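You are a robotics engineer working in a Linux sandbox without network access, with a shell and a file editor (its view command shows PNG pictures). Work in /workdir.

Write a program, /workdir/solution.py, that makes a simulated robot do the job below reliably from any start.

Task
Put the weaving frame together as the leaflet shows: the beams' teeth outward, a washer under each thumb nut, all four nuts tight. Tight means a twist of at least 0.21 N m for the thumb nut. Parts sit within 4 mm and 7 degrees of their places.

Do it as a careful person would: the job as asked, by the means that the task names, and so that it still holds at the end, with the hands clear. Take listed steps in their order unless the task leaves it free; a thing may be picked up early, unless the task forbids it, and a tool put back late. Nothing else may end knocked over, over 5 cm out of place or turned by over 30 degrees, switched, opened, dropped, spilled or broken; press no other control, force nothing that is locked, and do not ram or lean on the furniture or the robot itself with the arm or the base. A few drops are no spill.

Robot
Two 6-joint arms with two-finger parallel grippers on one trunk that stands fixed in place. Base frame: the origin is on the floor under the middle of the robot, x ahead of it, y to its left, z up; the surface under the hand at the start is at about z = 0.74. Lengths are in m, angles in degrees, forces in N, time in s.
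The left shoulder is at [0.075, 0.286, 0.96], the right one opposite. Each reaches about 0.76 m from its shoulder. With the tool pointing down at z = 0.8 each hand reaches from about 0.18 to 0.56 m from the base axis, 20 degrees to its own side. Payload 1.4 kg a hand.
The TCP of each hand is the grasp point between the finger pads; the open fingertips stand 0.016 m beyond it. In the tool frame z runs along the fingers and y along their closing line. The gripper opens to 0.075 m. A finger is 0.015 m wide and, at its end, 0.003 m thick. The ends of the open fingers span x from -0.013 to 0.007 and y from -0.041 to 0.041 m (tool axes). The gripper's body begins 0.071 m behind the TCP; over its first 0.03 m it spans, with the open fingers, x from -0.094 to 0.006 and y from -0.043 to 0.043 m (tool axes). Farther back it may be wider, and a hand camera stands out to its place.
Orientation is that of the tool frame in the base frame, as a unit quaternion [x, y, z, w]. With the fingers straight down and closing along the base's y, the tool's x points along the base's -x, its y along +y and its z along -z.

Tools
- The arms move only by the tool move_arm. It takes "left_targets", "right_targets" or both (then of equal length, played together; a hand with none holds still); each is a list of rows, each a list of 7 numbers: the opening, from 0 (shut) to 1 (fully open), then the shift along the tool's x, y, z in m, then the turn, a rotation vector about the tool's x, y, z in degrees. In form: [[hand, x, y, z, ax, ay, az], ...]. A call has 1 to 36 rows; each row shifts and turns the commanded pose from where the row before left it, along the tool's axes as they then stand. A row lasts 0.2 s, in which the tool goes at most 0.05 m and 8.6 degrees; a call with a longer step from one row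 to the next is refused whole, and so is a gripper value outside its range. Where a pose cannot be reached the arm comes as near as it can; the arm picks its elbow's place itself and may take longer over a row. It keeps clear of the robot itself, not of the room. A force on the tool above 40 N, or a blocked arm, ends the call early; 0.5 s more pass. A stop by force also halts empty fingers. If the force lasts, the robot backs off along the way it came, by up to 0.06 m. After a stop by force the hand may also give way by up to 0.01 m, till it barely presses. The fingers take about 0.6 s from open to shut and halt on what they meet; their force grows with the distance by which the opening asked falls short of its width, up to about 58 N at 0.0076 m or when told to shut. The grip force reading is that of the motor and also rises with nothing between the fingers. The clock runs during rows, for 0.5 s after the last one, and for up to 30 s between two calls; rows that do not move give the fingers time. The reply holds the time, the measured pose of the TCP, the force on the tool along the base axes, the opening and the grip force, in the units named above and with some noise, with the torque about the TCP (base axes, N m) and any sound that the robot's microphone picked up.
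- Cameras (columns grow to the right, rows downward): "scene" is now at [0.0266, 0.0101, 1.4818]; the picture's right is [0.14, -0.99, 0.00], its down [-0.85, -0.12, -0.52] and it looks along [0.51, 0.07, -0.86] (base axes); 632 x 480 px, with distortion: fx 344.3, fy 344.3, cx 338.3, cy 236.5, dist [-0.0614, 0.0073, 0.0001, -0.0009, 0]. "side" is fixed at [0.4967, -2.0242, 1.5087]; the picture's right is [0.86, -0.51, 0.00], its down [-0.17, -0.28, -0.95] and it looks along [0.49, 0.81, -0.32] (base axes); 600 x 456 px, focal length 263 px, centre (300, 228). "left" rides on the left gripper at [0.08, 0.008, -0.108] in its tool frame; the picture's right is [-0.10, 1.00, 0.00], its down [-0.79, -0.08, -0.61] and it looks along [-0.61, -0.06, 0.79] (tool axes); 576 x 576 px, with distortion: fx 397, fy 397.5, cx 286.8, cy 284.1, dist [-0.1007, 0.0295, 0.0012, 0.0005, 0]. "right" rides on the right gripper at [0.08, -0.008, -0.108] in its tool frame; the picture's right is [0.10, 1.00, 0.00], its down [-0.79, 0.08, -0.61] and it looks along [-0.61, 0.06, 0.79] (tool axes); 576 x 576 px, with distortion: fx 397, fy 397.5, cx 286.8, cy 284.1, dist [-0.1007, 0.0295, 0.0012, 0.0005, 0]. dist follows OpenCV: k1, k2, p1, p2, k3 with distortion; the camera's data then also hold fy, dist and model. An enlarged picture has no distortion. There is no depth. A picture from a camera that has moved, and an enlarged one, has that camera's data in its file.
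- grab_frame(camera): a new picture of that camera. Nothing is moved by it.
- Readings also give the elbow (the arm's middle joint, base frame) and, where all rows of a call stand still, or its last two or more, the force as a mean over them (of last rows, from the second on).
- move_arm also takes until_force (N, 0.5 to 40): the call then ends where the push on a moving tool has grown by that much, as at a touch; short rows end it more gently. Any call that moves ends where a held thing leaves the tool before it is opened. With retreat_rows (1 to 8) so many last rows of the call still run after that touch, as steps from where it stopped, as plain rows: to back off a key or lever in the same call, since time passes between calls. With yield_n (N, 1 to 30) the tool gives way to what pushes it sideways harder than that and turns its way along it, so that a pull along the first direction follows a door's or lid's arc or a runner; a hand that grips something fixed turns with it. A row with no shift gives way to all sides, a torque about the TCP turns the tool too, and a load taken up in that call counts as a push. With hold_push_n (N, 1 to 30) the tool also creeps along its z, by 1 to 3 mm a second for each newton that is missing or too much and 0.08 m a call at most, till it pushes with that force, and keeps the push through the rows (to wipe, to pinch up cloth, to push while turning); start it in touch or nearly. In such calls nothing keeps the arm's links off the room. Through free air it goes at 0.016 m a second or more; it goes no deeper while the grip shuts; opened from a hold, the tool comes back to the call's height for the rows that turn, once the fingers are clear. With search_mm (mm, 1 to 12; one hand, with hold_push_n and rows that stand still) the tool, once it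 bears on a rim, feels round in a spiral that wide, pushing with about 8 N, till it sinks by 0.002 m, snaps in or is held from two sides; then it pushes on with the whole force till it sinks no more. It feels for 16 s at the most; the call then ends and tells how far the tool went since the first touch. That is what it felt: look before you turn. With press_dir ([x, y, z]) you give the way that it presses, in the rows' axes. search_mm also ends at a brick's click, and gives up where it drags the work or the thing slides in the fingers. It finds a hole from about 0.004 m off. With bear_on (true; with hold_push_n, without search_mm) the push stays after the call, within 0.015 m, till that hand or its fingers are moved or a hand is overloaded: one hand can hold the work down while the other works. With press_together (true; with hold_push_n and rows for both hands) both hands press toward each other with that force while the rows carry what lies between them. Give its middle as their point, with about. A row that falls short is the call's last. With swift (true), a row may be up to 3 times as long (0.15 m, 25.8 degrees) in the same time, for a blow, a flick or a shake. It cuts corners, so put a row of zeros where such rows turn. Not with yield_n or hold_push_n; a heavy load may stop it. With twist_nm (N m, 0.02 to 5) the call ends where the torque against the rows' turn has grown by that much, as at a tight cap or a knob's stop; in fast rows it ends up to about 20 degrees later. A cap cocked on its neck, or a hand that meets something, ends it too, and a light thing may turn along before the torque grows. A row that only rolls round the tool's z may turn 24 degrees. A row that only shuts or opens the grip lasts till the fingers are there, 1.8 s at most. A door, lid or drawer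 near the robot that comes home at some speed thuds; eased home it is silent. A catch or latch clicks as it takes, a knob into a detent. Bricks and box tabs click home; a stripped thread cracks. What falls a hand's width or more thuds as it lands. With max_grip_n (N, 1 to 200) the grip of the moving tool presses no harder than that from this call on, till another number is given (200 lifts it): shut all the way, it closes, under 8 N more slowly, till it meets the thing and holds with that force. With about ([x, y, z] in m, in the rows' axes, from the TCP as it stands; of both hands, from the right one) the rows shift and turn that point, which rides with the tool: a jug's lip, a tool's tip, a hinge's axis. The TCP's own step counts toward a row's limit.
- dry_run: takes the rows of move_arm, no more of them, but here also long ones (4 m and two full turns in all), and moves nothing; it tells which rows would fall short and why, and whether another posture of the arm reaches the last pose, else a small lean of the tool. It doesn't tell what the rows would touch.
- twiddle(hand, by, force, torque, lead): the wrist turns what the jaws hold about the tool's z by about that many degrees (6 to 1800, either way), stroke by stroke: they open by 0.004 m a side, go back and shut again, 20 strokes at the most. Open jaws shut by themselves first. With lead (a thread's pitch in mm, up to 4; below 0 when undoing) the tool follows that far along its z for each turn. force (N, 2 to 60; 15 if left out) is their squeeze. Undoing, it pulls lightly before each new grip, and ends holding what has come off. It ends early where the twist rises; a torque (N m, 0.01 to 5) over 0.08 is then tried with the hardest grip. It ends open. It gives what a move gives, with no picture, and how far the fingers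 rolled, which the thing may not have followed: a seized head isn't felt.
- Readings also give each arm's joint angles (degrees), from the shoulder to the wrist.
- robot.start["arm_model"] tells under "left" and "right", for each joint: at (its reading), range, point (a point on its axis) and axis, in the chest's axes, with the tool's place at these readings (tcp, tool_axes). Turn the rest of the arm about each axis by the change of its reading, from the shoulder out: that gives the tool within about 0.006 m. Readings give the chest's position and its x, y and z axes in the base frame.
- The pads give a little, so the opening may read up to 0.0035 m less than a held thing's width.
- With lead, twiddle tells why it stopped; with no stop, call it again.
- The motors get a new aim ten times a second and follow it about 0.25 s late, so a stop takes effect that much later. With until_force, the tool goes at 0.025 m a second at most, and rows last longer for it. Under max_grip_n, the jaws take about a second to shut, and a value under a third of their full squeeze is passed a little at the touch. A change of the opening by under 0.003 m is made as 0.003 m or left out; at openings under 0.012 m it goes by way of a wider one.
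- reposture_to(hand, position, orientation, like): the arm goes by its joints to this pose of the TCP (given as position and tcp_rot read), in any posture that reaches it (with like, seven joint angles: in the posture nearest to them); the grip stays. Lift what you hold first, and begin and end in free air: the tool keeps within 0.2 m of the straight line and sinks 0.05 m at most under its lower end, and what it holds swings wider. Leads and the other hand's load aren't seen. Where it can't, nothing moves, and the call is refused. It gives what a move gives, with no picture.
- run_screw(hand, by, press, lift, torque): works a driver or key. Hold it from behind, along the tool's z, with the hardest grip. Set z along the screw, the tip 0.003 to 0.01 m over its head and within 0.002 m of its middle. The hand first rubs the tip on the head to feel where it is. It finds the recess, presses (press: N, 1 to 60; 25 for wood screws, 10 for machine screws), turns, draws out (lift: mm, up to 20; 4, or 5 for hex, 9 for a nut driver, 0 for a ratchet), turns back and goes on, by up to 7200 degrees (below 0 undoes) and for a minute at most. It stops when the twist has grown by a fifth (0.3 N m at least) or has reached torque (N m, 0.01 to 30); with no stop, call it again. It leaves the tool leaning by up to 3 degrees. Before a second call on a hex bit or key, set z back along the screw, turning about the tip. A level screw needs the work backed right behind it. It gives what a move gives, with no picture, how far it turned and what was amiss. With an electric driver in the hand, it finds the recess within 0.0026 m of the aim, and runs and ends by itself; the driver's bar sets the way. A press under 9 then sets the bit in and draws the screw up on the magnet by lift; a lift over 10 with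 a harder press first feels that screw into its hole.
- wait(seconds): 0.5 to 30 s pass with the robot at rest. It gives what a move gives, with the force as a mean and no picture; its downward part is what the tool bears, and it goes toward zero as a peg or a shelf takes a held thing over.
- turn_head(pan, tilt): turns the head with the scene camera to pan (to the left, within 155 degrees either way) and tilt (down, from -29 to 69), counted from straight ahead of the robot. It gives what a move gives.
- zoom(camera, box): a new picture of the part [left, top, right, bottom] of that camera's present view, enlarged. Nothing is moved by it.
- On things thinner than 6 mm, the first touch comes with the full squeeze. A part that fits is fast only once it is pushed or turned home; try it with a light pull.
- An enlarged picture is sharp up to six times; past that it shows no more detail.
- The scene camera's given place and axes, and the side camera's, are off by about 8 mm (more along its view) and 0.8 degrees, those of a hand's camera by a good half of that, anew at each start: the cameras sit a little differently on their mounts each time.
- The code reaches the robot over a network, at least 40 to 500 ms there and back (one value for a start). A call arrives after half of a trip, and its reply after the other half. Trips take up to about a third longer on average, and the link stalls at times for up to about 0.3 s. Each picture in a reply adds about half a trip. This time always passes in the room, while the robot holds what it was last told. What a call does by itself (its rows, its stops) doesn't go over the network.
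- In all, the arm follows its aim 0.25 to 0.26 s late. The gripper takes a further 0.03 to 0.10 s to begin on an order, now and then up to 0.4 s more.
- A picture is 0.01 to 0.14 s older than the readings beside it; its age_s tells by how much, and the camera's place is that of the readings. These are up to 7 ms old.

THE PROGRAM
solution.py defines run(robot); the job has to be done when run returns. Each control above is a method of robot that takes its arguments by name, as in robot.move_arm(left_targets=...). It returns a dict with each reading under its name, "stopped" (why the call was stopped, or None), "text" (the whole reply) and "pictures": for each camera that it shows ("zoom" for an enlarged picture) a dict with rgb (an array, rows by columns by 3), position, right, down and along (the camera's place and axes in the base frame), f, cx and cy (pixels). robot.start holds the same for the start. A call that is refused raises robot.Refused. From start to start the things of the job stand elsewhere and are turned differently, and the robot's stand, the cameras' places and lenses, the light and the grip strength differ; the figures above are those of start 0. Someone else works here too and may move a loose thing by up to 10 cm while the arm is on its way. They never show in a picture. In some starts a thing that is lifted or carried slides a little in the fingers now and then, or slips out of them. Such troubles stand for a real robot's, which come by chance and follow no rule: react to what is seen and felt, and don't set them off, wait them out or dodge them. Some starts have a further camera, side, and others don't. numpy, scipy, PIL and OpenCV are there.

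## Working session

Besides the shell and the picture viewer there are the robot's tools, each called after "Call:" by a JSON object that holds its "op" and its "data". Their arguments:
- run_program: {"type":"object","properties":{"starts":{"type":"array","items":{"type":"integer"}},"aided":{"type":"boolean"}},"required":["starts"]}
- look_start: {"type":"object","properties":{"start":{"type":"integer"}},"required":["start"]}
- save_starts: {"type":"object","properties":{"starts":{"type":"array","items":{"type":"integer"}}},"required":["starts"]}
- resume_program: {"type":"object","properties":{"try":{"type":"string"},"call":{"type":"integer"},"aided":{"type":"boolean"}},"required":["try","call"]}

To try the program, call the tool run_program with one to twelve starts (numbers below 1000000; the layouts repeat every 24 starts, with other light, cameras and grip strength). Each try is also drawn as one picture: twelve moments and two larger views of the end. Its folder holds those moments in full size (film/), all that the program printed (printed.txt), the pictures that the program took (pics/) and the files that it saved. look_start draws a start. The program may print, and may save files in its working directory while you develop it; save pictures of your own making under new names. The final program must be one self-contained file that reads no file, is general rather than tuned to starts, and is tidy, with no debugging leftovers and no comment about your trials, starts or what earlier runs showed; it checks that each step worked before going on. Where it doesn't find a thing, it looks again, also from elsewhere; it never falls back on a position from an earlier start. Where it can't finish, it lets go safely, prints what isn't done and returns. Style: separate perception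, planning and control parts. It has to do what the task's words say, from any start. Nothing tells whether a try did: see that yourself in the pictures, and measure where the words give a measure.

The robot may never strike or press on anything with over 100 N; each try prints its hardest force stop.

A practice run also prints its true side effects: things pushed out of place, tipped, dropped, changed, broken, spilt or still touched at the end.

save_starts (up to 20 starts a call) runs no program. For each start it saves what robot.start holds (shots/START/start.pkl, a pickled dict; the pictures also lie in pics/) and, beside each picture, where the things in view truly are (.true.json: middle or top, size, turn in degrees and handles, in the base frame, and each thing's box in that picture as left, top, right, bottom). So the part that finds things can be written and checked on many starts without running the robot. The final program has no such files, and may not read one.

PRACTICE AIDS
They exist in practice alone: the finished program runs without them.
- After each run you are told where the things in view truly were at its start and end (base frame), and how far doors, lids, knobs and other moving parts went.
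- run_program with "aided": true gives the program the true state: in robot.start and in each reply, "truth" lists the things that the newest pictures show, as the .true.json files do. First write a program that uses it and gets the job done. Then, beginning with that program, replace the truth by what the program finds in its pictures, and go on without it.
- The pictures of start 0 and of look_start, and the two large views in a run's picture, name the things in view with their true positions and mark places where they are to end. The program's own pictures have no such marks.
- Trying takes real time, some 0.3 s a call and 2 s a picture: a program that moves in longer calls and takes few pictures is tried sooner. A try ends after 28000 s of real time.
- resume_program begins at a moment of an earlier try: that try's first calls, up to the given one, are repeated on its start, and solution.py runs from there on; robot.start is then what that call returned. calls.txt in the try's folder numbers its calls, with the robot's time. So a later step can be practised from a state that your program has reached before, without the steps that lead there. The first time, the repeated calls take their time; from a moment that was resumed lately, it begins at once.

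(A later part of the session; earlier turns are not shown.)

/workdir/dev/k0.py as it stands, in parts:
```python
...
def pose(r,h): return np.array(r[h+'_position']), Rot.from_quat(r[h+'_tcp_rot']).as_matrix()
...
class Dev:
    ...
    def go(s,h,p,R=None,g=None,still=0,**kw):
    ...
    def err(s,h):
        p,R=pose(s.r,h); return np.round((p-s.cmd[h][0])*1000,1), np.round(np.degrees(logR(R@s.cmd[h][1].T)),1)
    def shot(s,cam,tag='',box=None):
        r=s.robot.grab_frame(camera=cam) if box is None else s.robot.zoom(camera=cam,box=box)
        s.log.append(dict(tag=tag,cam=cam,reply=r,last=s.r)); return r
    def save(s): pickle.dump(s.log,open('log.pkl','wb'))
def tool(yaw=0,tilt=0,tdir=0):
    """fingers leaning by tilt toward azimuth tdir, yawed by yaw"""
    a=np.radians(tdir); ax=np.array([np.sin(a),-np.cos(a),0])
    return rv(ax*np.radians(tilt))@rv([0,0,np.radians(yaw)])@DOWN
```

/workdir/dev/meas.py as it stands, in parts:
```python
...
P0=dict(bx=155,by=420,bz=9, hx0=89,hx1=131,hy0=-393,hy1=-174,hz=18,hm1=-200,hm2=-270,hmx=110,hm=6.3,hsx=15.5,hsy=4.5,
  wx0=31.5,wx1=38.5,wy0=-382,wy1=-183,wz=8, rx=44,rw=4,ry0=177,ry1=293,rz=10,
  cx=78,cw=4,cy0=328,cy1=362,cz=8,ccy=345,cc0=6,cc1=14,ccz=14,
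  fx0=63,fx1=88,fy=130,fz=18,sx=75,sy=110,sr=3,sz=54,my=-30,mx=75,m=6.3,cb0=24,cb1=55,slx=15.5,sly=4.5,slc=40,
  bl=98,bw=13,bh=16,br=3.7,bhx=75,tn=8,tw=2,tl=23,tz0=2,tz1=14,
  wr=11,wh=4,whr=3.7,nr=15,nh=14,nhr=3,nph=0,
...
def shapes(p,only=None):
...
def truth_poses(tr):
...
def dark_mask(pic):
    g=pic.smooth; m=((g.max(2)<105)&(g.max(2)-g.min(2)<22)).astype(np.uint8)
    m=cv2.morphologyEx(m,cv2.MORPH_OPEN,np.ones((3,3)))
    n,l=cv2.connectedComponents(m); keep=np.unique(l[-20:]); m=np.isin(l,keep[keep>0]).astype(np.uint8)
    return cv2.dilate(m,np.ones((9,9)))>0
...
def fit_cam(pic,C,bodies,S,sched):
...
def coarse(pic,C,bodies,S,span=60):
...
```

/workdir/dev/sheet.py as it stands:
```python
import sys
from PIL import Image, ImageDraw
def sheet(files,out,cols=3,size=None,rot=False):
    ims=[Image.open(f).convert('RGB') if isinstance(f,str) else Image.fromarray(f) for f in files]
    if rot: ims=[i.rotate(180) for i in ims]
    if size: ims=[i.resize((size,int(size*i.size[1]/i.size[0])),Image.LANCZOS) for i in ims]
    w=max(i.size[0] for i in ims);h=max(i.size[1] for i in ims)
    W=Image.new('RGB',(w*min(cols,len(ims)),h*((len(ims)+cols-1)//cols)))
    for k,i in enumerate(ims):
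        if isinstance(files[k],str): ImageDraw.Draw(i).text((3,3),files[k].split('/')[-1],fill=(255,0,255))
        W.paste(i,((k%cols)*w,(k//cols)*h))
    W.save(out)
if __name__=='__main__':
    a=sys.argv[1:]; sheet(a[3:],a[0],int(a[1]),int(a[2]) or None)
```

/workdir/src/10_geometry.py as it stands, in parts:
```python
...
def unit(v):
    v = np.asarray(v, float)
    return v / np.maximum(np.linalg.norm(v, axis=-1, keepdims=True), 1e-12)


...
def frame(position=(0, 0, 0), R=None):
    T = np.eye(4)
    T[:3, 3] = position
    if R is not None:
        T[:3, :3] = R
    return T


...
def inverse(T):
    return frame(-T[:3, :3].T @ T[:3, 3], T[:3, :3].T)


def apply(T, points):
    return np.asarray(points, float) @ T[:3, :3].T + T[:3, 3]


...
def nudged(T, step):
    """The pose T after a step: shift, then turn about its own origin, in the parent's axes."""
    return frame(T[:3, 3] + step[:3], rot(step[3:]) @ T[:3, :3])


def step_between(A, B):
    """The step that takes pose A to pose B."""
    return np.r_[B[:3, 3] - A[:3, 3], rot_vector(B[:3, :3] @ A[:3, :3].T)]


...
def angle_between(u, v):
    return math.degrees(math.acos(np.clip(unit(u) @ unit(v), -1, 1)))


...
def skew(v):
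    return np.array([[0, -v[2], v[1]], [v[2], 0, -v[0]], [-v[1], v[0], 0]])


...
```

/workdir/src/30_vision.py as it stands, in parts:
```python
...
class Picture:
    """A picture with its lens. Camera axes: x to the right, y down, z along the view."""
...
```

Call:
{"op": "run_program", "data": {"starts": [11,2,5,9], "aided": true}}

```text
start 11: the program ran to its end; ended at 196 s after 155 calls; force stops 0; side effects: none; picture: runs/006_start11/film.png
truly, at the start (base frame, m): toothed warp beam middle [0.46, 0.22, 0.767], turned -90.0 degrees; heddle block middle [0.57, -0.18, 0.776], turned -90.0 degrees; toothed warp beam middle [0.46, 0.29, 0.767], turned -90.0 degrees; heddle block middle [0.433, -0.284, 0.772], turned 15.0 degrees; grooved heddle bar middle [0.479, 0.4, 0.76], turned -64.0 degrees; weaving comb middle [0.57, -0.34, 0.789], turned -90.0 degrees; thick washer middle [0.495, -0.18, 0.759], turned -90.0 degrees; thick washer middle [0.495, -0.235, 0.759], turned -90.0 degrees; thick washer middle [0.495, -0.29, 0.759], turned -90.0 degrees; thick washer middle [0.495, -0.345, 0.759], turned -90.0 degrees; thumb nut middle [0.316, -0.217, 0.756], turned -46.0 degrees; thumb nut middle [0.423, -0.203, 0.756], turned 42.0 degrees; thumb nut middle [0.348, -0.317, 0.756], turned -98.0 degrees; thumb nut middle [0.448, -0.348, 0.756], turned -121.0 degrees; frame base middle [0.47, 0.02, 0.776], turned -90.0 degrees; weaving frame board middle [0.46, 0.02, 0.754], turned -90.0 degrees
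truly, at the end (base frame, m): toothed warp beam middle [0.46, 0.22, 0.767], turned -90.0 degrees; heddle block middle [0.57, -0.18, 0.776], turned -90.0 degrees; toothed warp beam middle [0.46, 0.29, 0.767], turned -90.0 degrees; heddle block middle [0.433, -0.284, 0.772], turned 15.0 degrees; grooved heddle bar middle [0.479, 0.4, 0.76], turned -64.0 degrees; weaving comb middle [0.57, -0.34, 0.789], turned -90.0 degrees; thick washer middle [0.495, -0.18, 0.759], turned -90.0 degrees; thick washer middle [0.495, -0.235, 0.759], turned -90.0 degrees; thick washer middle [0.495, -0.29, 0.759], turned -90.0 degrees; thick washer middle [0.495, -0.345, 0.759], turned -90.0 degrees; thumb nut middle [0.316, -0.217, 0.756], turned -46.0 degrees; thumb nut middle [0.423, -0.203, 0.756], turned 42.0 degrees; thumb nut middle [0.348, -0.317, 0.756], turned -98.0 degrees; thumb nut middle [0.448, -0.348, 0.756], turned -121.0 degrees

start 2: the program ran to its end; ended at 191 s after 155 calls; force stops 0; side effects: none; picture: runs/006_start2/film.png
truly, at the start (base frame, m): toothed warp beam middle [0.41, 0.22, 0.767], turned -90.0 degrees; heddle block middle [0.509, -0.391, 0.772], turned -5.0 degrees; toothed warp beam middle [0.41, 0.29, 0.767], turned -90.0 degrees; heddle block middle [0.428, -0.384, 0.772], turned -87.0 degrees; grooved heddle bar middle [0.384, 0.42, 0.76], turned -95.0 degrees; weaving comb middle [0.52, -0.34, 0.789], turned -90.0 degrees; thick washer middle [0.445, -0.18, 0.759], turned -90.0 degrees; thick washer middle [0.445, -0.235, 0.759], turned -90.0 degrees; thick washer middle [0.445, -0.29, 0.759], turned -90.0 degrees; thick washer middle [0.445, -0.345, 0.759], turned -90.0 degrees; thumb nut middle [0.375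, -0.189, 0.756], turned -169.0 degrees; thumb nut middle [0.406, -0.142, 0.756], turned 0.0 degrees; thumb nut middle [0.284, -0.29, 0.756], turned -98.0 degrees; thumb nut middle [0.303, -0.368, 0.756], turned 2.0 degrees; frame base middle [0.42, 0.02, 0.776], turned -90.0 degrees; weaving frame board middle [0.41, 0.02, 0.754], turned -90.0 degrees
truly, at the end (base frame, m): toothed warp beam middle [0.41, 0.22, 0.767], turned -90.0 degrees; heddle block middle [0.509, -0.391, 0.772], turned -5.0 degrees; toothed warp beam middle [0.41, 0.29, 0.767], turned -90.0 degrees; heddle block middle [0.428, -0.384, 0.772], turned -87.0 degrees; grooved heddle bar middle [0.384, 0.42, 0.76], turned -95.0 degrees; weaving comb middle [0.52, -0.34, 0.789], turned -90.0 degrees; thick washer middle [0.445, -0.18, 0.759], turned -90.0 degrees; thick washer middle [0.445, -0.235, 0.759], turned -90.0 degrees; thick washer middle [0.445, -0.29, 0.759], turned -90.0 degrees; thick washer middle [0.445, -0.345, 0.759], turned -90.0 degrees; thumb nut middle [0.375, -0.189, 0.756], turned -169.0 degrees; thumb nut middle [0.406, -0.142, 0.756], turned 0.0 degrees; thumb nut middle [0.284, -0.29, 0.756], turned -98.0 degrees; thumb nut middle [0.303, -0.368, 0.756], turned 2.0 degrees

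start 5: the program ran to its end; ended at 176 s after 155 calls; force stops 0; side effects: none; picture: runs/006_start5/film.png
truly, at the start (base frame, m): toothed warp beam middle [0.46, 0.37, 0.767], turned -90.0 degrees; heddle block middle [0.564, 0.009, 0.772], turned 174.0 degrees; toothed warp beam middle [0.46, 0.44, 0.767], turned -90.0 degrees; heddle block middle [0.392, -0.208, 0.772], turned 7.0 degrees; grooved heddle bar middle [0.391, 0.583, 0.76], turned -34.0 degrees; weaving comb middle [0.57, -0.19, 0.789], turned -90.0 degrees; thick washer middle [0.495, -0.03, 0.759], turned -90.0 degrees; thick washer middle [0.495, -0.085, 0.759], turned -90.0 degrees; thick washer middle [0.495, -0.14, 0.759], turned -90.0 degrees; thick washer middle [0.495, -0.195, 0.759], turned -90.0 degrees; thumb nut middle [0.333, 0.009, 0.756], turned 157.0 degrees; thumb nut middle [0.367, -0.05, 0.756], turned -13.0 degrees; thumb nut middle [0.448, -0.149, 0.756], turned -169.0 degrees; thumb nut middle [0.346, -0.119, 0.756], turned -160.0 degrees; frame base middle [0.47, 0.17, 0.776], turned -90.0 degrees; weaving frame board middle [0.46, 0.17, 0.754], turned -90.0 degrees
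truly, at the end (base frame, m): toothed warp beam middle [0.46, 0.37, 0.767], turned -90.0 degrees; heddle block middle [0.564, 0.009, 0.772], turned 174.0 degrees; toothed warp beam middle [0.46, 0.44, 0.767], turned -90.0 degrees; heddle block middle [0.392, -0.208, 0.772], turned 7.0 degrees; grooved heddle bar middle [0.391, 0.583, 0.76], turned -34.0 degrees; weaving comb middle [0.57, -0.19, 0.789], turned -90.0 degrees; thick washer middle [0.495, -0.03, 0.759], turned -90.0 degrees; thick washer middle [0.495, -0.085, 0.759], turned -90.0 degrees; thick washer middle [0.495, -0.14, 0.759], turned -90.0 degrees; thick washer middle [0.495, -0.195, 0.759], turned -90.0 degrees; thumb nut middle [0.333, 0.009, 0.756], turned 157.0 degrees; thumb nut middle [0.367, -0.05, 0.756], turned -13.0 degrees; thumb nut middle [0.448, -0.149, 0.756], turned -169.0 degrees; thumb nut middle [0.346, -0.119, 0.756], turned -160.0 degrees; frame base middle [0.47, 0.17, 0.776], turned -90.0 degrees

start 9: the program ran to its end; ended at 192 s after 155 calls; force stops 0; side effects: none; picture: runs/006_start9/film.png
truly, at the start (base frame, m): toothed warp beam middle [0.51, 0.27, 0.767], turned -90.0 degrees; heddle block middle [0.494, -0.088, 0.772], turned 7.0 degrees; toothed warp beam middle [0.51, 0.34, 0.767], turned -90.0 degrees; heddle block middle [0.417, -0.254, 0.772], turned 9.0 degrees; grooved heddle bar middle [0.458, 0.48, 0.76], turned 2.0 degrees; weaving comb middle [0.62, -0.29, 0.789], turned -90.0 degrees; thick washer middle [0.545, -0.13, 0.759], turned -90.0 degrees; thick washer middle [0.545, -0.185, 0.759], turned -90.0 degrees; thick washer middle [0.545, -0.24, 0.759], turned -90.0 degrees; thick washer middle [0.545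, -0.295, 0.759], turned -90.0 degrees; thumb nut middle [0.461, -0.146, 0.756], turned 79.0 degrees; thumb nut middle [0.513, -0.343, 0.756], turned -29.0 degrees; thumb nut middle [0.401, -0.194, 0.756], turned 34.0 degrees; thumb nut middle [0.382, -0.337, 0.756], turned -156.0 degrees; frame base middle [0.52, 0.07, 0.776], turned -90.0 degrees; weaving frame board middle [0.51, 0.07, 0.754], turned -90.0 degrees
truly, at the end (base frame, m): toothed warp beam middle [0.51, 0.27, 0.767], turned -90.0 degrees; heddle block middle [0.494, -0.088, 0.772], turned 7.0 degrees; toothed warp beam middle [0.51, 0.34, 0.767], turned -90.0 degrees; heddle block middle [0.417, -0.254, 0.772], turned 9.0 degrees; grooved heddle bar middle [0.458, 0.48, 0.76], turned 2.0 degrees; weaving comb middle [0.62, -0.29, 0.789], turned -90.0 degrees; thick washer middle [0.545, -0.13, 0.759], turned -90.0 degrees; thick washer middle [0.545, -0.185, 0.759], turned -90.0 degrees; thick washer middle [0.545, -0.24, 0.759], turned -90.0 degrees; thick washer middle [0.545, -0.295, 0.759], turned -90.0 degrees; thumb nut middle [0.461, -0.146, 0.756], turned 79.0 degrees; thumb nut middle [0.513, -0.343, 0.756], turned -29.0 degrees; thumb nut middle [0.401, -0.194, 0.756], turned 34.0 degrees; thumb nut middle [0.382, -0.337, 0.756], turned -156.0 degrees
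```

```bash
cd /workdir; cat >> dev/meas.py <<'EOF'
P0.update(hx0=88,hx1=132,hy0=-395,hy1=-175,hz=16,hm=6.5,wx0=31,wx1=39,wy0=-382.5,wy1=-182.5,rx=45,rw=5,ry0=180,ry1=300,cy0=335,cy1=365,cz=10,ccy=350,cc0=5.5,cc1=13.5,ccz=19,
  fx0=62,fx1=88,fz=20,sz=53,m=6.4,cb0=24,cb1=56,br=3.7,tz0=8.5,tz1=16,whr=3.6,nhr=3.2,kz0=12,kn=5.8,knz=32,kt=5.5,al=63,mz=40,mhz=48,mw=15,bx=154.8,by=419.6)
import json
def start_bodies(s):
    tr={}
    for f in('scene','left','right','side'):
        try:
            for t in json.load(open(f'/workdir/shots/{s}/pics/000_{f}.true.json'))['things']: tr[t['name'],tuple(t['centre'])]=t
        except FileNotFoundError: pass
    b=truth_poses(tr.values())
    for x in b:
        if x[0]=='beam': x[1][1,3]+=.005
    return b
EOF
cat > dev/m3.py <<'EOF'
import os; os.environ['OPENBLAS_NUM_THREADS']='1'
exec(open('/workdir/dev/meas.py').read());exec(open('/workdir/dev/ba.py').read())
cv2.setNumThreads(1)
for s in map(int,sys.argv[1:]):
    log=pickle.load(open(f'/workdir/runs/006_start{s}/log.pkl','rb')); bodies=start_bodies(s); S=shapes(P0); out=[]
    for e in log:
        if e['tag'] not in('cal','small','g'): continue
        pic=Picture(list(e['reply']['pictures'].values())[0]); pic.mask=dark_mask(pic)
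        same=[o for o in out if o['cam']==e['cam']]
        if e['tag']=='small' or (e['tag']=='g' and same[-1]['tag']=='g'): cands=[same[-1]['C']@inverse(same[-1]['read'])@pic.read_pose]
        else:
            C0=pic.read_pose
            if len(same)>=3: C0=nudged(C0,np.median([step_between(o['read'],o['C']) for o in same],axis=0))
            cands=coarse(pic,C0,bodies,S,60 if len(same)<3 else 30)[:3]
        C,sc,H=max((fit_cam(pic,C,bodies,S,[(10,5),(5,2),(3,1),(3,.7)]) for C in cands),key=lambda a:a[1])
        out.append(dict(cam=e['cam'],tag=e['tag'],C=C,H=H,score=sc,read=pic.read_pose,last={k:v for k,v in e['last'].items() if k not in('pictures','truth','text')}))
    pickle.dump(out,open(f'/workdir/dev/cal{s}.pkl','wb')); print(s,np.round([o['score'] for o in out],2))
EOF
(python3 dev/m3.py 11 2 & python3 dev/m3.py 5 9; wait)
```

```text
5 [0.51 0.51 0.6  0.51 0.5  0.55 0.54 0.53 0.48 0.56 0.46 0.56 0.55 0.53
 0.53 0.53 0.53 0.53 0.59 0.54 0.5  0.52 0.55 0.56 0.51 0.55 0.52 0.54
 0.56 0.61 0.5  0.51 0.52 0.53 0.54 0.43 0.58 0.49 0.39 0.24 0.47 0.47
 0.48 0.46 0.38 0.47 0.5  0.43 0.51 0.49 0.49 0.48 0.49 0.47 0.52 0.4
 0.5  0.48 0.42 0.4  0.41 0.41 0.5  0.38 0.51 0.48 0.53 0.5  0.48 0.5 ]
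9 [0.55 0.43 0.21 0.26 0.51 0.55 0.54 0.54 0.56 0.55 0.55 0.54 0.59 0.48
 0.22 0.22 0.22 0.23 0.65 0.6  0.59 0.51 0.52 0.65 0.18 0.08 0.09 0.58
 0.5  0.59 0.59 0.55 0.51 0.53 0.55 0.45 0.49 0.43 0.42 0.61 0.49 0.5
 0.51 0.47 0.5  0.45 0.57 0.4  0.48 0.56 0.55 0.55 0.55 0.47 0.56 0.51
 0.44 0.49 0.47 0.48 0.46 0.47 0.49 0.58 0.41 0.49 0.54 0.52 0.52 0.55]
11 [0.52 0.53 0.63 0.54 0.54 0.59 0.6  0.6  0.59 0.56 0.53 0.58 0.57 0.61
 0.52 0.54 0.54 0.53 0.61 0.61 0.61 0.55 0.55 0.45 0.59 0.29 0.3  0.57
 0.57 0.62 0.53 0.59 0.57 0.62 0.63 0.6  0.48 0.47 0.54 0.49 0.51 0.5
 0.53 0.51 0.53 0.51 0.59 0.41 0.57 0.57 0.58 0.56 0.57 0.46 0.5  0.46
 0.47 0.6  0.52 0.52 0.53 0.5  0.47 0.48 0.56 0.46 0.59 0.56 0.56 0.55]
2 [0.47 0.49 0.58 0.47 0.52 0.5  0.49 0.5  0.48 0.52 0.51 0.48 0.55 0.5
 0.55 0.57 0.52 0.57 0.46 0.5  0.51 0.49 0.49 0.55 0.55 0.56 0.56 0.49
 0.59 0.49 0.53 0.56 0.51 0.54 0.56 0.54 0.51 0.56 0.55 0.58 0.62 0.62
 0.62 0.61 0.39 0.54 0.61 0.52 0.49 0.39 0.42 0.39 0.42 0.44 0.59 0.52
 0.55 0.52 0.54 0.54 0.55 0.53 0.55 0.47 0.59 0.62 0.57 0.55 0.56 0.58]
```

```bash
cd /workdir; cat > dev/m4.py <<'EOF'
exec(open('/workdir/dev/meas.py').read())
np.set_printoptions(linewidth=200,suppress=True,precision=2)
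from scipy.optimize import least_squares
J=[0,1,3,4,5,6]
def fk(m,q):
    T=frame([0,0,.96]); ax=[]
    for j,a in zip(J,q):
        p=np.array(m['point'][j]); u=unit(m['axis'][j]); ax.append((apply(T,p),T[:3,:3]@u))
        R=rot(u*(a-np.radians(m['at'][j]))); T=T@frame(p-R@p,R)
    return T@frame(m['tcp'],Rotation.from_matrix(np.array(m['tool_axes']).T).as_matrix()),ax
def camX(h):
    s=1 if h=='left' else -1
    return frame([.08,.008*s,-.108],Rotation.from_matrix(np.c_[[-.1*s,1,0],[-.79,-.08*s,-.61],[-.61,-.06*s,.79]]).as_matrix())
def load(s,h):
    m=pickle.load(open(f'/workdir/shots/{s}/start.pkl','rb'))['arm_model'][h]
    D=[o for o in pickle.load(open(f'/workdir/dev/cal{s}.pkl','rb')) if o['cam']==h]
    for o in D:
        o['T']=frame(o['last'][h+'_position'],Rotation.from_quat(o['last'][h+'_tcp_rot']).as_matrix())
        o['q']=np.radians(np.array(o['last'][h+'_joint angles'])[J]); o['ax']=fk(m,o['q'])[1]
        o['e']=step_between(o['read'],o['C']); o['cov']=np.linalg.inv(o['H'])*1.0+np.diag([.2e-3]*3+[1e-3]*3)**2
    return m,D
def feats(o,kind):
    c=o['read'][:3,3]; R=o['T'][:3,:3]; Jq=np.array([np.r_[np.cross(u,c-p),u] for p,u in o['ax']]).T
    F=[Jq,np.block([[R,np.zeros((3,3))],[np.zeros((3,3)),R]])]; sd=[np.radians(2)]*6+[.004]*3+[np.radians(.5)]*3
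    if 'g' in kind:
        com=apply(o['T'],[-.04,0,-.11]); tau=np.array([np.cross(com-p,[0,0,-1])@u for p,u in o['ax']]); F.append(Jq*tau); sd+=[.1]*6
    if 'b' in kind:
        F.append(np.block([[np.eye(3),-skew(c-o['ax'][0][0])],[np.zeros((3,3)),np.eye(3)]])); sd+=[.003]*3+[.01]*3
    if 's' in kind: F.append(Jq*(o['q']-np.radians([0,35,85,45,90,0]))); sd+=[.02]*6
    if 'r' in kind: F.append(np.block([[np.zeros((3,3)),-skew(c-o['T'][:3,3])@R],[np.zeros((3,3)),R]])[:,3:]); sd+=[.05]*3
    return np.hstack(F),np.array(sd)
if __name__=='__main__':
  for s in (11,2,5,9):
    for h in('right','left'):
        m,D=load(s,h)
        if s==11: print('mount',np.mean([step_between(camX(h),inverse(o['T'])@o['read']) for o in D],0)*1000,'fk err',np.abs([step_between(fk(m,o['q'])[0],o['T']) for o in D]).mean(0)*1000)
        for kind in('','r','gb','gbsr'):
            w=np.ones(len(D))
            for it in range(6):
                sd=feats(D[0],kind)[1]; H=np.diag(sd**-2.); g=0
                for o,ww in zip(D,w): F=feats(o,kind)[0]; W=np.linalg.inv(o['cov'])*ww; H=H+F.T@W@F; g=g+F.T@W@o['e']
                x=np.linalg.solve(H,g); r=np.array([o['e']-feats(o,kind)[0]@x for o in D]); c=np.array([rr@np.linalg.solve(o['cov'],rr) for rr,o in zip(r,D)]); w=1/(1+c/30)
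            tip=np.array([rr[:3]+np.cross(rr[3:],o['T'][:3,3]-o['read'][:3,3]) for rr,o in zip(r,D)])
            print(s,h,kind.ljust(4),'chi',np.median(c).round(1),'tip',np.median(np.abs(tip),0)*1000,'rot',np.degrees(np.median(np.abs(r[:,3:]),0)),'dq',np.degrees(x[:6]),*(('mnt',x[6:9]*1000,np.degrees(x[9:12])) if kind=='' else ()), *(('sag',np.degrees(x[12:18])) if kind=='gb' else()))
EOF
python3 dev/m4.py
```

```text
mount [-0.11  0.66  0.19 -0.49 -1.05  2.18] fk err [0.18 0.21 0.21 0.68 0.82 0.95]
11 right      chi 55.6 tip [0.6  0.65 0.76] rot [0.24 0.08 0.1 ] dq [ 0.37  1.8  -1.83  1.59  1.82 -1.42] mnt [-3.37 -2.4   4.74] [-0.57  0.37 -0.27]
11 right r    chi 56.0 tip [0.6  0.64 0.75] rot [0.25 0.08 0.1 ] dq [ 0.37  1.8  -1.83  1.59  1.82 -0.4 ]
11 right gb   chi 9.1 tip [0.31 0.29 0.18] rot [0.02 0.03 0.06] dq [ 0.38  1.15 -0.39  1.79  1.32 -1.61] sag [ 0.    0.39 -1.44  6.5  12.01  1.37]
11 right gbsr chi 8.3 tip [0.28 0.27 0.18] rot [0.03 0.04 0.04] dq [ 0.31  1.01 -0.04  1.47  1.28 -1.03]
mount [-0.39 -0.93 -0.27  1.11 -2.25 -1.96] fk err [0.21 0.25 0.23 0.88 0.67 0.83]
11 left      chi 192.7 tip [0.73 2.26 1.02] rot [0.12 0.19 0.08] dq [-1.11  3.44 -4.49  5.48  0.86 -0.26] mnt [-0.47 -2.    4.28] [0.68 0.08 0.35]
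11 left r    chi 193.6 tip [0.73 2.27 1.02] rot [0.12 0.2  0.08] dq [-1.11  3.44 -4.5   5.48  0.86  0.54]
11 left gb   chi 13.0 tip [0.3  0.5  0.26] rot [0.03 0.05 0.09] dq [-0.22 -0.13  0.4   5.34  0.25  0.47] sag [ 0.    1.97 -4.55  9.69  3.54  1.71]
11 left gbsr chi 13.6 tip [0.3  0.46 0.27] rot [0.03 0.04 0.07] dq [-0.25  0.36  0.55  4.77  0.23  1.14]
2 right      chi 55.7 tip [0.46 1.2  0.64] rot [0.14 0.1  0.1 ] dq [-0.12  1.56 -1.45  1.52  1.95 -0.16] mnt [-5.5  -1.74  0.91] [-0.38  0.42 -0.24]
2 right r    chi 56.2 tip [0.46 1.21 0.64] rot [0.14 0.1  0.1 ] dq [-0.12  1.56 -1.45  1.51  1.95 -0.12]
2 right gb   chi 9.1 tip [0.39 0.44 0.14] rot [0.04 0.05 0.08] dq [0.32 0.56 0.34 1.48 1.53 0.09] sag [ 0.    0.35 -0.75  4.86 10.5   0.84]
2 right gbsr chi 9.5 tip [0.27 0.42 0.14] rot [0.02 0.04 0.07] dq [ 0.26  1.44 -0.19  1.24  1.47 -0.48]
2 left      chi 44.2 tip [0.77 0.45 0.76] rot [0.13 0.11 0.09] dq [-0.39  0.07  1.12 -0.9  -0.4  -0.23] mnt [-2.69  0.49 -2.84] [-0.04 -0.25 -0.24]
2 left r    chi 44.3 tip [0.77 0.45 0.76] rot [0.13 0.11 0.09] dq [-0.39  0.07  1.12 -0.9  -0.41 -0.39]
2 left gb   chi 12.6 tip [0.25 0.47 0.2 ] rot [0.03 0.07 0.07] dq [-0.24 -0.03  0.99 -0.21 -1.09  0.23] sag [ 0.    1.22 -2.34  3.26  6.81  0.88]
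2 left gbsr chi 8.5 tip [0.25 0.45 0.23] rot [0.04 0.06 0.06] dq [-0.35  0.74  0.82 -0.76 -1.13  0.17]
5 right      chi 45.4 tip [0.8  0.58 0.71] rot [0.12 0.14 0.1 ] dq [ 0.88 -0.62  2.2  -2.36  2.18  1.99] mnt [6.43 5.35 0.03] [ 0.3  -0.13 -0.16]
5 right r    chi 45.3 tip [0.8  0.58 0.71] rot [0.12 0.14 0.1 ] dq [ 0.88 -0.62  2.19 -2.36  2.18  1.95]
5 right gb   chi 10.3 tip [0.36 0.35 0.24] rot [0.03 0.05 0.07] dq [ 0.28  1.09  0.04 -1.17  1.27  1.52] sag [ 0.    0.36 -1.18  4.21 18.83  2.29]
5 right gbsr chi 9.6 tip [0.38 0.32 0.27] rot [0.02 0.04 0.06] dq [ 0.1   0.71  0.78 -1.39  1.22  0.69]
5 left      chi 299.7 tip [1.57 3.05 1.11] rot [0.28 0.21 0.12] dq [-0.57  2.37 -3.14  4.54  0.39  1.53] mnt [-3.29  1.8  -3.82] [ 0.15 -0.07 -0.3 ]
5 left r    chi 300.9 tip [1.56 3.08 1.11] rot [0.28 0.21 0.12] dq [-0.56  2.37 -3.14  4.54  0.4  -0.26]
5 left gb   chi 13.1 tip [0.32 0.62 0.15] rot [0.03 0.04 0.08] dq [-0.19  0.34  0.22  4.51  0.07  2.07] sag [ 0.    1.34 -3.65 12.17  8.38  1.44]
5 left gbsr chi 11.5 tip [0.3  0.54 0.16] rot [0.03 0.04 0.08] dq [-0.19  1.21  0.11  4.09  0.05  0.64]
9 right      chi 415.5 tip [2.07 1.83 2.15] rot [0.22 0.42 0.08] dq [ 0.69 -4.29  7.13 -6.42  1.31  5.68] mnt [-0.12  4.52  2.99] [-0.51 -0.13  0.28]
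9 right r    chi 412.6 tip [2.08 1.85 2.17] rot [0.22 0.43 0.08] dq [ 0.69 -4.28  7.11 -6.41  1.31  2.3 ]
9 right gb   chi 15.8 tip [0.42 0.55 0.43] rot [0.04 0.05 0.07] dq [ 0.09  1.27 -0.79 -3.22  0.42  5.08] sag [ 0.    0.44 -0.74  1.76 15.49  2.3 ]
9 right gbsr chi 14.7 tip [0.4  0.5  0.28] rot [0.06 0.06 0.04] dq [-0.02  0.61  0.4  -3.39  0.36  1.68]
9 left      chi 32.9 tip [0.54 0.81 0.64] rot [0.16 0.08 0.09] dq [ 0.64  0.89 -0.65  0.64  1.81 -1.16] mnt [-3.21 -0.11 -5.62] [-0.43  0.15  0.16]
9 left r    chi 32.8 tip [0.54 0.81 0.63] rot [0.16 0.07 0.09] dq [ 0.64  0.89 -0.65  0.64  1.81 -1.14]
9 left gb   chi 11.2 tip [0.27 0.57 0.28] rot [0.02 0.04 0.11] dq [ 0.32  0.66 -0.05  1.32  1.48 -1.4 ] sag [ 0.    0.53 -2.15  6.67 13.51  2.63]
9 left gbsr chi 9.9 tip [0.26 0.45 0.26] rot [0.02 0.03 0.07] dq [ 0.28  0.71  0.25  1.02  1.45 -0.17]
```

```bash
cd /workdir; cat > dev/m5.py <<'EOF'
exec(open('/workdir/dev/m4.py').read().split("if __name__")[0])
for s,h in((11,'left'),(2,'right')):
    m,D=load(s,h); kind='gb'; w=np.ones(len(D))
    for it in range(8):
        sd=feats(D[0],kind)[1]; H=np.diag(sd**-2.); g=0
        for o,ww in zip(D,w): F=feats(o,kind)[0]; W=np.linalg.inv(o['cov'])*ww; H=H+F.T@W@F; g=g+F.T@W@o['e']
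        x=np.linalg.solve(H,g); r=np.array([o['e']-feats(o,kind)[0]@x for o in D]); c=np.array([rr@np.linalg.solve(o['cov'],rr) for rr,o in zip(r,D)]); w=1/(1+c/30)
    for i,(o,rr) in enumerate(zip(D,r)):
        Jq=feats(o,'')[0][:,:6]; W=np.linalg.inv(o['cov']); dq=np.linalg.solve(Jq.T@W@Jq+np.eye(6)/np.radians(.5)**2,Jq.T@W@rr)
        tip=rr[:3]+np.cross(rr[3:],o['T'][:3,3]-o['read'][:3,3])
        if i<26: print(o['tag'][:3].ljust(3),round(o['score'],2),'tip',tip*1000,'dq',np.degrees(dq),'move',np.sign(o['q']-D[i-1]['q']).astype(int),'q6',np.degrees(o['q'][4]).round())
EOF
python3 dev/m5.py; p=runs/006_start11/pics; python3 dev/sheet.py pics/s.png 3 0 $(ls $p/*zoom.png | sed -n '1p;3,4p')
```

```text
cal 0.6 tip [-0.35  0.01  0.33] dq [ 0.   -0.02 -0.05  0.13 -0.07 -0.03] move [ 1 -1  1 -1 -1 -1] q6 90.0
cal 0.48 tip [0.78 0.22 0.36] dq [-0.04  0.02 -0.12 -0.04  0.01  0.08] move [-1  1 -1  1  1 -1] q6 90.0
cal 0.47 tip [0.49 0.22 0.21] dq [-0.08  0.1  -0.23  0.17 -0.06 -0.03] move [ 1  1 -1 -1 -1 -1] q6 88.0
cal 0.54 tip [ 0.11  0.33 -0.67] dq [-0.08  0.13 -0.03  0.01 -0.08 -0.06] move [-1 -1  1 -1  1  1] q6 93.0
cal 0.49 tip [-0.16 -1.39 -0.02] dq [ 0.2  -0.04  0.07 -0.14  0.1   0.09] move [-1  1 -1  1 -1 -1] q6 90.0
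cal 0.51 tip [0.12 0.05 0.07] dq [-0.    0.07 -0.11  0.11  0.03 -0.01] move [ 1 -1  1 -1  0  1] q6 90.0
sma 0.5 tip [-0.02 -0.34  0.39] dq [ 0.05 -0.04 -0.04  0.03  0.01 -0.02] move [-1  1 -1  0 -1 -1] q6 90.0
sma 0.53 tip [-0.53 -0.5  -0.1 ] dq [ 0.11 -0.03  0.07 -0.04 -0.    0.03] move [-1 -1  1 -1  0 -1] q6 90.0
sma 0.51 tip [0.91 1.26 0.26] dq [-0.25  0.01 -0.07  0.09  0.01 -0.04] move [ 1  0  1 -1  0  1] q6 90.0
cal 0.53 tip [-0.05 -1.04  0.59] dq [ 0.12  0.16 -0.41  0.24  0.08  0.06] move [ 1  1 -1  1 -1 -1] q6 84.0
cal 0.51 tip [0.74 1.2  0.21] dq [-0.14  0.   -0.04  0.01  0.05  0.04] move [-1 -1  1 -1 -1 -1] q6 83.0
cal 0.59 tip [ 1.1   1.55 -0.49] dq [-0.24 -0.04  0.18 -0.18 -0.15 -0.09] move [ 1  1 -1 -1  1  1] q6 97.0
cal 0.41 tip [0.05 0.29 0.09] dq [-0.05 -0.03  0.01 -0.03  0.02  0.08] move [-1 -1  1 -1 -1 -1] q6 90.0
cal 0.57 tip [-0.21 -0.1   0.05] dq [ 0.01  0.04 -0.06  0.08 -0.05 -0.07] move [ 1  1 -1  1  1  1] q6 92.0
cal 0.57 tip [0.23 1.53 0.19] dq [-0.15 -0.19  0.29 -0.1   0.08  0.1 ] move [ 1  1 -1  1 -1 -1] q6 89.0
sma 0.58 tip [-1.37 -0.09 -0.13] dq [ 0.1  -0.34  0.65 -0.27  0.08  0.09] move [-1  1 -1  1 -1 -1] q6 89.0
sma 0.56 tip [-1.75 -0.24 -0.45] dq [ 0.13 -0.29  0.63 -0.21  0.06  0.09] move [-1 -1  1 -1  0 -1] q6 89.0
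sma 0.57 tip [ 0.11  1.78 -0.64] dq [-0.17 -0.13  0.37 -0.14  0.06  0.05] move [ 1 -1  1 -1  0  1] q6 89.0
cal 0.46 tip [-0.38 -0.53  0.36] dq [ 0.06 -0.02 -0.04  0.01 -0.01  0.01] move [ 1  1  1 -1 -1 -1] q6 85.0
cal 0.5 tip [0.4  0.77 0.72] dq [-0.14 -0.04 -0.1   0.14 -0.09  0.02] move [-1 -1  1  1 -1 -1] q6 84.0
cal 0.46 tip [-0.06 -0.21  0.13] dq [ 0.01 -0.05  0.04 -0.01 -0.03  0.07] move [-1 -1  1 -1  1  1] q6 91.0
cal 0.47 tip [0.73 0.8  0.81] dq [-0.14  0.09 -0.35  0.27 -0.03  0.05] move [ 1  1 -1  1 -1 -1] q6 85.0
cal 0.6 tip [ 0.4  -0.74  0.28] dq [ 0.03  0.16 -0.35  0.14 -0.04  0.01] move [ 1  1 -1  1  1  1] q6 89.0
cal 0.52 tip [-0.79 -0.62 -0.58] dq [ 0.09 -0.02  0.17 -0.11 -0.08 -0.08] move [-1 -1  1 -1  1  1] q6 93.0
sma 0.52 tip [-0.56 -0.78 -0.57] dq [ 0.1  -0.01  0.14 -0.15 -0.07 -0.07] move [-1  1 -1  1  0 -1] q6 93.0
sma 0.53 tip [-0.63 -0.57 -0.89] dq [ 0.09  0.01  0.17 -0.14 -0.02 -0.04] move [-1 -1  1  0  0 -1] q6 93.0
cal 0.47 tip [-0.15  0.47  0.04] dq [ 0.06 -0.04  0.04 -0.02 -0.04  0.01] move [-1 -1  1 -1  1 -1] q6 92.0
cal 0.49 tip [-0.48 -0.76  0.13] dq [-0.17 -0.05  0.04  0.11 -0.1  -0.07] move [ 1 -1 -1  1  1  1] q6 93.0
cal 0.58 tip [ 0.09 -0.43  0.2 ] dq [-0.03 -0.08  0.09 -0.05  0.09  0.06] move [ 1  1 -1  1 -1 -1] q6 92.0
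cal 0.47 tip [-0.48  0.44 -0.19] dq [ 0.08  0.09 -0.12  0.09  0.01 -0.  ] move [ 1  1 -1  1  1  1] q6 93.0
cal 0.52 tip [-0.95  1.29  0.08] dq [ 0.21  0.   -0.01 -0.03  0.1   0.01] move [-1 -1  1 -1 -1 -1] q6 84.0
cal 0.5 tip [ 0.14 -0.23 -0.11] dq [-0.04  0.08 -0.11  0.11 -0.02 -0.05] move [-1 -1  1  1  1  1] q6 89.0
sma 0.49 tip [-0.88  1.44  0.29] dq [ 0.21 -0.04 -0.01  0.04 -0.02 -0.  ] move [-1  1 -1  1  0 -1] q6 89.0
sma 0.5 tip [ 0.23 -0.66  0.19] dq [-0.11 -0.03  0.    0.04 -0.05 -0.03] move [ 1  1 -1  1  0  1] q6 89.0
sma 0.48 tip [ 0.26 -0.29 -0.22] dq [-0.08  0.1  -0.12  0.1  -0.07 -0.04] move [ 0 -1  1 -1  0  0] q6 89.0
cal 0.52 tip [-0.49  1.    0.14] dq [ 0.11  0.17 -0.35  0.17 -0.02 -0.  ] move [ 1  1 -1 -1 -1  1] q6 88.0
cal 0.51 tip [-0.17 -0.03  0.14] dq [-0.   -0.03  0.01  0.03  0.    0.07] move [-1 -1  1 -1  1 -1] q6 89.0
cal 0.48 tip [-0.39  0.53  0.07] dq [ 0.09 -0.03  0.02 -0.02 -0.    0.02] move [ 1  1 -1  1  1  1] q6 89.0
cal 0.55 tip [-0.26  0.64 -0.04] dq [ 0.11 -0.04  0.06 -0.05  0.01  0.  ] move [-1 -1  1 -1  1  1] q6 93.0
cal 0.5 tip [0.1  0.15 0.32] dq [ 0.03  0.01 -0.08  0.03  0.11  0.03] move [ 1  1 -1  1 -1 -1] q6 83.0
cal 0.55 tip [-0.6   0.17 -0.06] dq [ 0.03 -0.02  0.03  0.02 -0.11 -0.02] move [-1 -1  1  1  1 -1] q6 85.0
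sma 0.57 tip [-0.8   0.78  0.41] dq [ 0.11 -0.03 -0.05  0.04 -0.09 -0.04] move [-1  1 -1  1  0 -1] q6 85.0
sma 0.52 tip [ 0.67 -0.29  0.5 ] dq [-0.12 -0.02 -0.09  0.07 -0.1  -0.05] move [ 1  1 -1  1  0  1] q6 85.0
sma 0.57 tip [ 0.52 -0.57  0.13] dq [-0.13 -0.01 -0.02  0.06 -0.11 -0.02] move [ 1 -1  1 -1  0  1] q6 85.0
cal 0.46 tip [-0.63  0.32  0.02] dq [ 0.1  -0.02  0.03  0.03 -0.04 -0.03] move [-1 -1  1  0  1  1] q6 89.0
cal 0.5 tip [ 1.09 -0.88 -0.16] dq [-0.15  0.1  -0.14  0.09  0.   -0.04] move [ 1  1 -1  1 -1 -1] q6 86.0
cal 0.51 tip [-0.85  0.87 -0.43] dq [ 0.13  0.11 -0.11  0.06 -0.01 -0.  ] move [-1  1 -1 -1  1  1] q6 94.0
cal 0.49 tip [ 0.61 -0.25 -0.12] dq [-0.02  0.    0.03 -0.08  0.17  0.08] move [ 1  1 -1  1 -1 -1] q6 87.0
cal 0.49 tip [ 0.31 -0.27 -0.64] dq [-0.05  0.09 -0.01 -0.03  0.    0.03] move [-1 -1  1 -1  1 -1] q6 87.0
cal 0.55 tip [-0.46  0.86 -0.38] dq [ 0.14  0.04  0.05 -0.11 -0.04 -0.02] move [-1 -1  1 -1  1  1] q6 93.0
sma 0.55 tip [-0.15  0.74  0.32] dq [ 0.09 -0.01 -0.06  0.   -0.07 -0.06] move [-1  1 -1  1  0 -1] q6 93.0
sma 0.56 tip [ 0.75 -0.77  0.08] dq [-0.18 -0.01  0.   -0.04 -0.04 -0.06] move [ 1  1 -1  1  0  1] q6 93.0
```

View /workdir/pics/s.png

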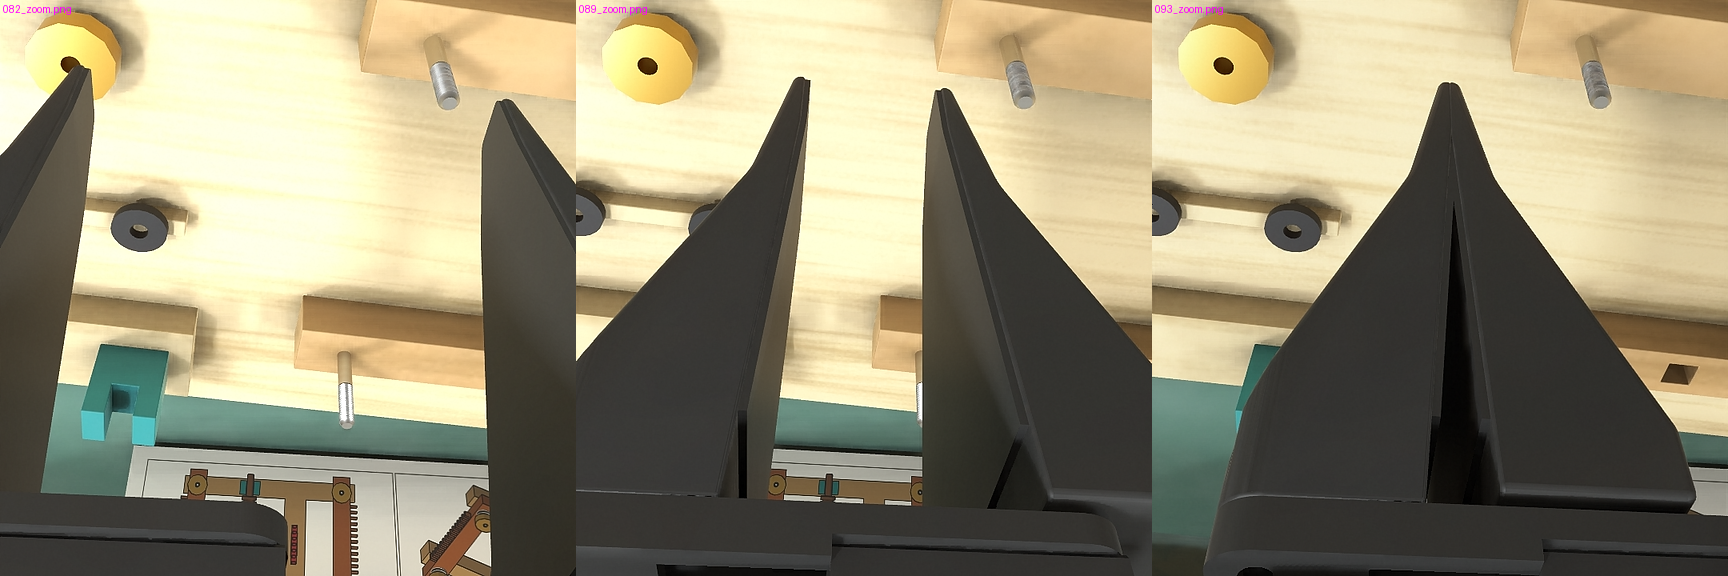

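```bash
cd /workdir
cat > src/40_kinematics.py <<'EOF'
# ======================================================================================
# The arms' kinematics
# ======================================================================================
DOWN = np.diag([-1.0, 1.0, -1.0])   # fingers down, camera toward the robot


class Linkage:
    """Closed-form kinematics of one arm: a swivel, three pitch joints, a wrist yaw and a roll."""

    def __init__(self, model, chest):
        point = np.array(model["point"], float) + chest
        self.swivel = np.r_[point[0, :2], point[1, 2]]
        self.offset = np.linalg.norm(point[1] - self.swivel)
        upper, fore = point[3] - point[1], point[4] - point[3]
        self.upper, self.fore = np.linalg.norm(upper), np.linalg.norm(fore)
        self.straight = model["at"][3] - angle_between(upper, fore)
        axes = np.array(model["tool_axes"], float).T
        wrist = point[6] + axes[:, 2] * (axes[:, 2] @ (point[5] - point[6]))
        self.link = np.linalg.norm(wrist - point[4])
        self.wrist = axes.T @ (wrist - chest - model["tcp"])
        self.limits = np.array(model["range"], float)[[0, 1, 3, 4, 5, 6]]
        self.limits[0], self.limits[4] = (-140, 140), self.limits[4] - 90

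    def solve(self, poses):
        """For tool poses (n, 4, 4): joint angles in degrees, and each joint's point and axis."""
        R = poses[:, :3, :3]
        wrist = poses[:, :3, 3] + R @ self.wrist
        out = wrist - self.swivel
        azimuth = np.arctan2(out[:, 1], out[:, 0])
        radial = np.c_[np.cos(azimuth), np.sin(azimuth), 0 * azimuth]
        across = np.cross(EZ, radial)
        z = R[:, :, 2]
        pitch = np.arctan2((z * radial).sum(1), -z[:, 2])
        yaw = np.arcsin(np.clip((z * across).sum(1), -1, 1))
        forward = np.hypot(out[:, 0], out[:, 1]) - self.offset - self.link * np.sin(pitch)
        rise = out[:, 2] + self.link * np.cos(pitch)
        cosine = (forward ** 2 + rise ** 2 - self.upper ** 2 - self.fore ** 2) / (2 * self.upper * self.fore)
        bend = np.arccos(np.clip(cosine, -1, 1))
        lean = np.arctan2(forward, rise) - np.arctan2(self.fore * np.sin(bend), self.upper + self.fore * np.cos(bend))
        yaw_axis = radial * np.cos(pitch)[:, None] + EZ * np.sin(pitch)[:, None]
        roll = np.arctan2((R[:, :, 1] * yaw_axis).sum(1), -(R[:, :, 0] * yaw_axis).sum(1))
        angles = np.degrees(np.c_[azimuth, lean, bend, math.pi - pitch - lean - bend, yaw, roll])
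        angles[:, 2:4] += self.straight, -self.straight
        shoulder = self.swivel + radial * self.offset
        elbow = shoulder + self.upper * (radial * np.sin(lean)[:, None] + EZ * np.cos(lean)[:, None])
        knuckle = shoulder + radial * forward[:, None] + EZ * rise[:, None]
        points = np.stack([self.swivel + 0 * shoulder, shoulder, elbow, knuckle, wrist, wrist], 1)
        axes = np.stack([EZ + 0 * across, across, across, across, yaw_axis, z], 1)
        return angles, points, axes

    def margin(self, poses):
        """How many degrees the joints keep from their limits, and the elbow from being nearly straight."""
        angles = self.solve(np.asarray(poses).reshape(-1, 4, 4))[0]
        free = np.minimum(angles - self.limits[:, 0], self.limits[:, 1] - angles).min(1)
        return np.minimum(free, (angles[:, 2] - self.straight - 16) / 2)
EOF
cat > solution.py <<'EOF'
import sys,os,time; sys.path.insert(0,'/workdir/dev')
from k0 import *
import k0
for f in ('00_head','10_geometry','40_kinematics'): exec(open(f'/workdir/src/{f}.py').read())
def run(robot):
    d=Dev(robot)
    tr=robot.start['truth']; B=[t for t in tr if t['name']=='weaving frame board'][0]['centre']
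    L=Linkage(robot.start['arm_model']['left'],np.array(robot.start['chest position']))
    print(vars(L)); print(L.solve(frame(*k0.pose(robot.start,'left'))[None])[0],robot.start['left_joint angles'])
    d.go('left',[0.22,0.45,1.0],DOWN); d.go('right',[0.22,-0.45,1.0],DOWN)
    c=d.shot('scene','s')['pictures']['scene']
    def px(p):
        q=np.array(p)-c['position']; x=q@c['right']/(q@c['along']); y=q@c['down']/(q@c['along']); k=1+c['dist'][0]*(x*x+y*y)
        return c['cx']+c['f']*x*k, c['cy']+c['f']*y*k
    p=np.array([0.36,0.0,1.0]); e=unit(c['position']-p); z=unit(np.cross(EZ,e)); z*=-np.sign(z[1])
    for name,R,gs in (('front',np.c_[e,np.cross(z,e),z],(1,0)),('side',np.c_[np.cross(-e,z),-e,z],(0,))):
        print(name,L.solve(frame(p,R)[None])[0],L.margin(frame(p,R)))
        if L.margin(frame(p,R))<0: R=R@np.diag([-1,-1,1]); print(L.solve(frame(p,R)[None])[0])
        for g in gs:
            d.go('left',p,R,g=g,still=3); print(d.err('left')); u,v=px(p-z*0.08); d.shot('scene',name,[int(u-100),int(v-76),int(u+100),int(v+76)])
            u,v=px(p-z*0.012); d.shot('scene',name+'z',[int(u-40),int(v-30),int(u+40),int(v+30)])
    d.go('left',[0.3,0.3,1.0],DOWN,g=1)
    def look(h,pt,yaw,t,dist,half=80):
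        R=tool(yaw,t,yaw); cam=np.array([-.61,0,.79]); p=np.array(pt)-R@(np.array([.08,0,-.108])+cam*dist+np.array([.79,0,.61])*0.03)
        d.go(h,p,R); print(d.err(h),p); d.shot(h,'f'); d.shot(h,'z',[288-half-20,210-half-20,288+half+20,210+half+20])
    look('left',[B[0]-0.095,B[1]+0.205,0.758],-10,32,0.19)
    look('left',[B[0]-0.078,B[1]+0.35,0.758],10,25,0.19)
    d.go('left',[0.22,0.45,1.0],DOWN)
    look('right',[B[0]+0.11,B[1]-0.36,0.795],-70,25,0.2,100)
    look('right',[0.433,-0.284,0.765],10,30,0.22)
    d.save()
EOF
```

```text
(no output)
```

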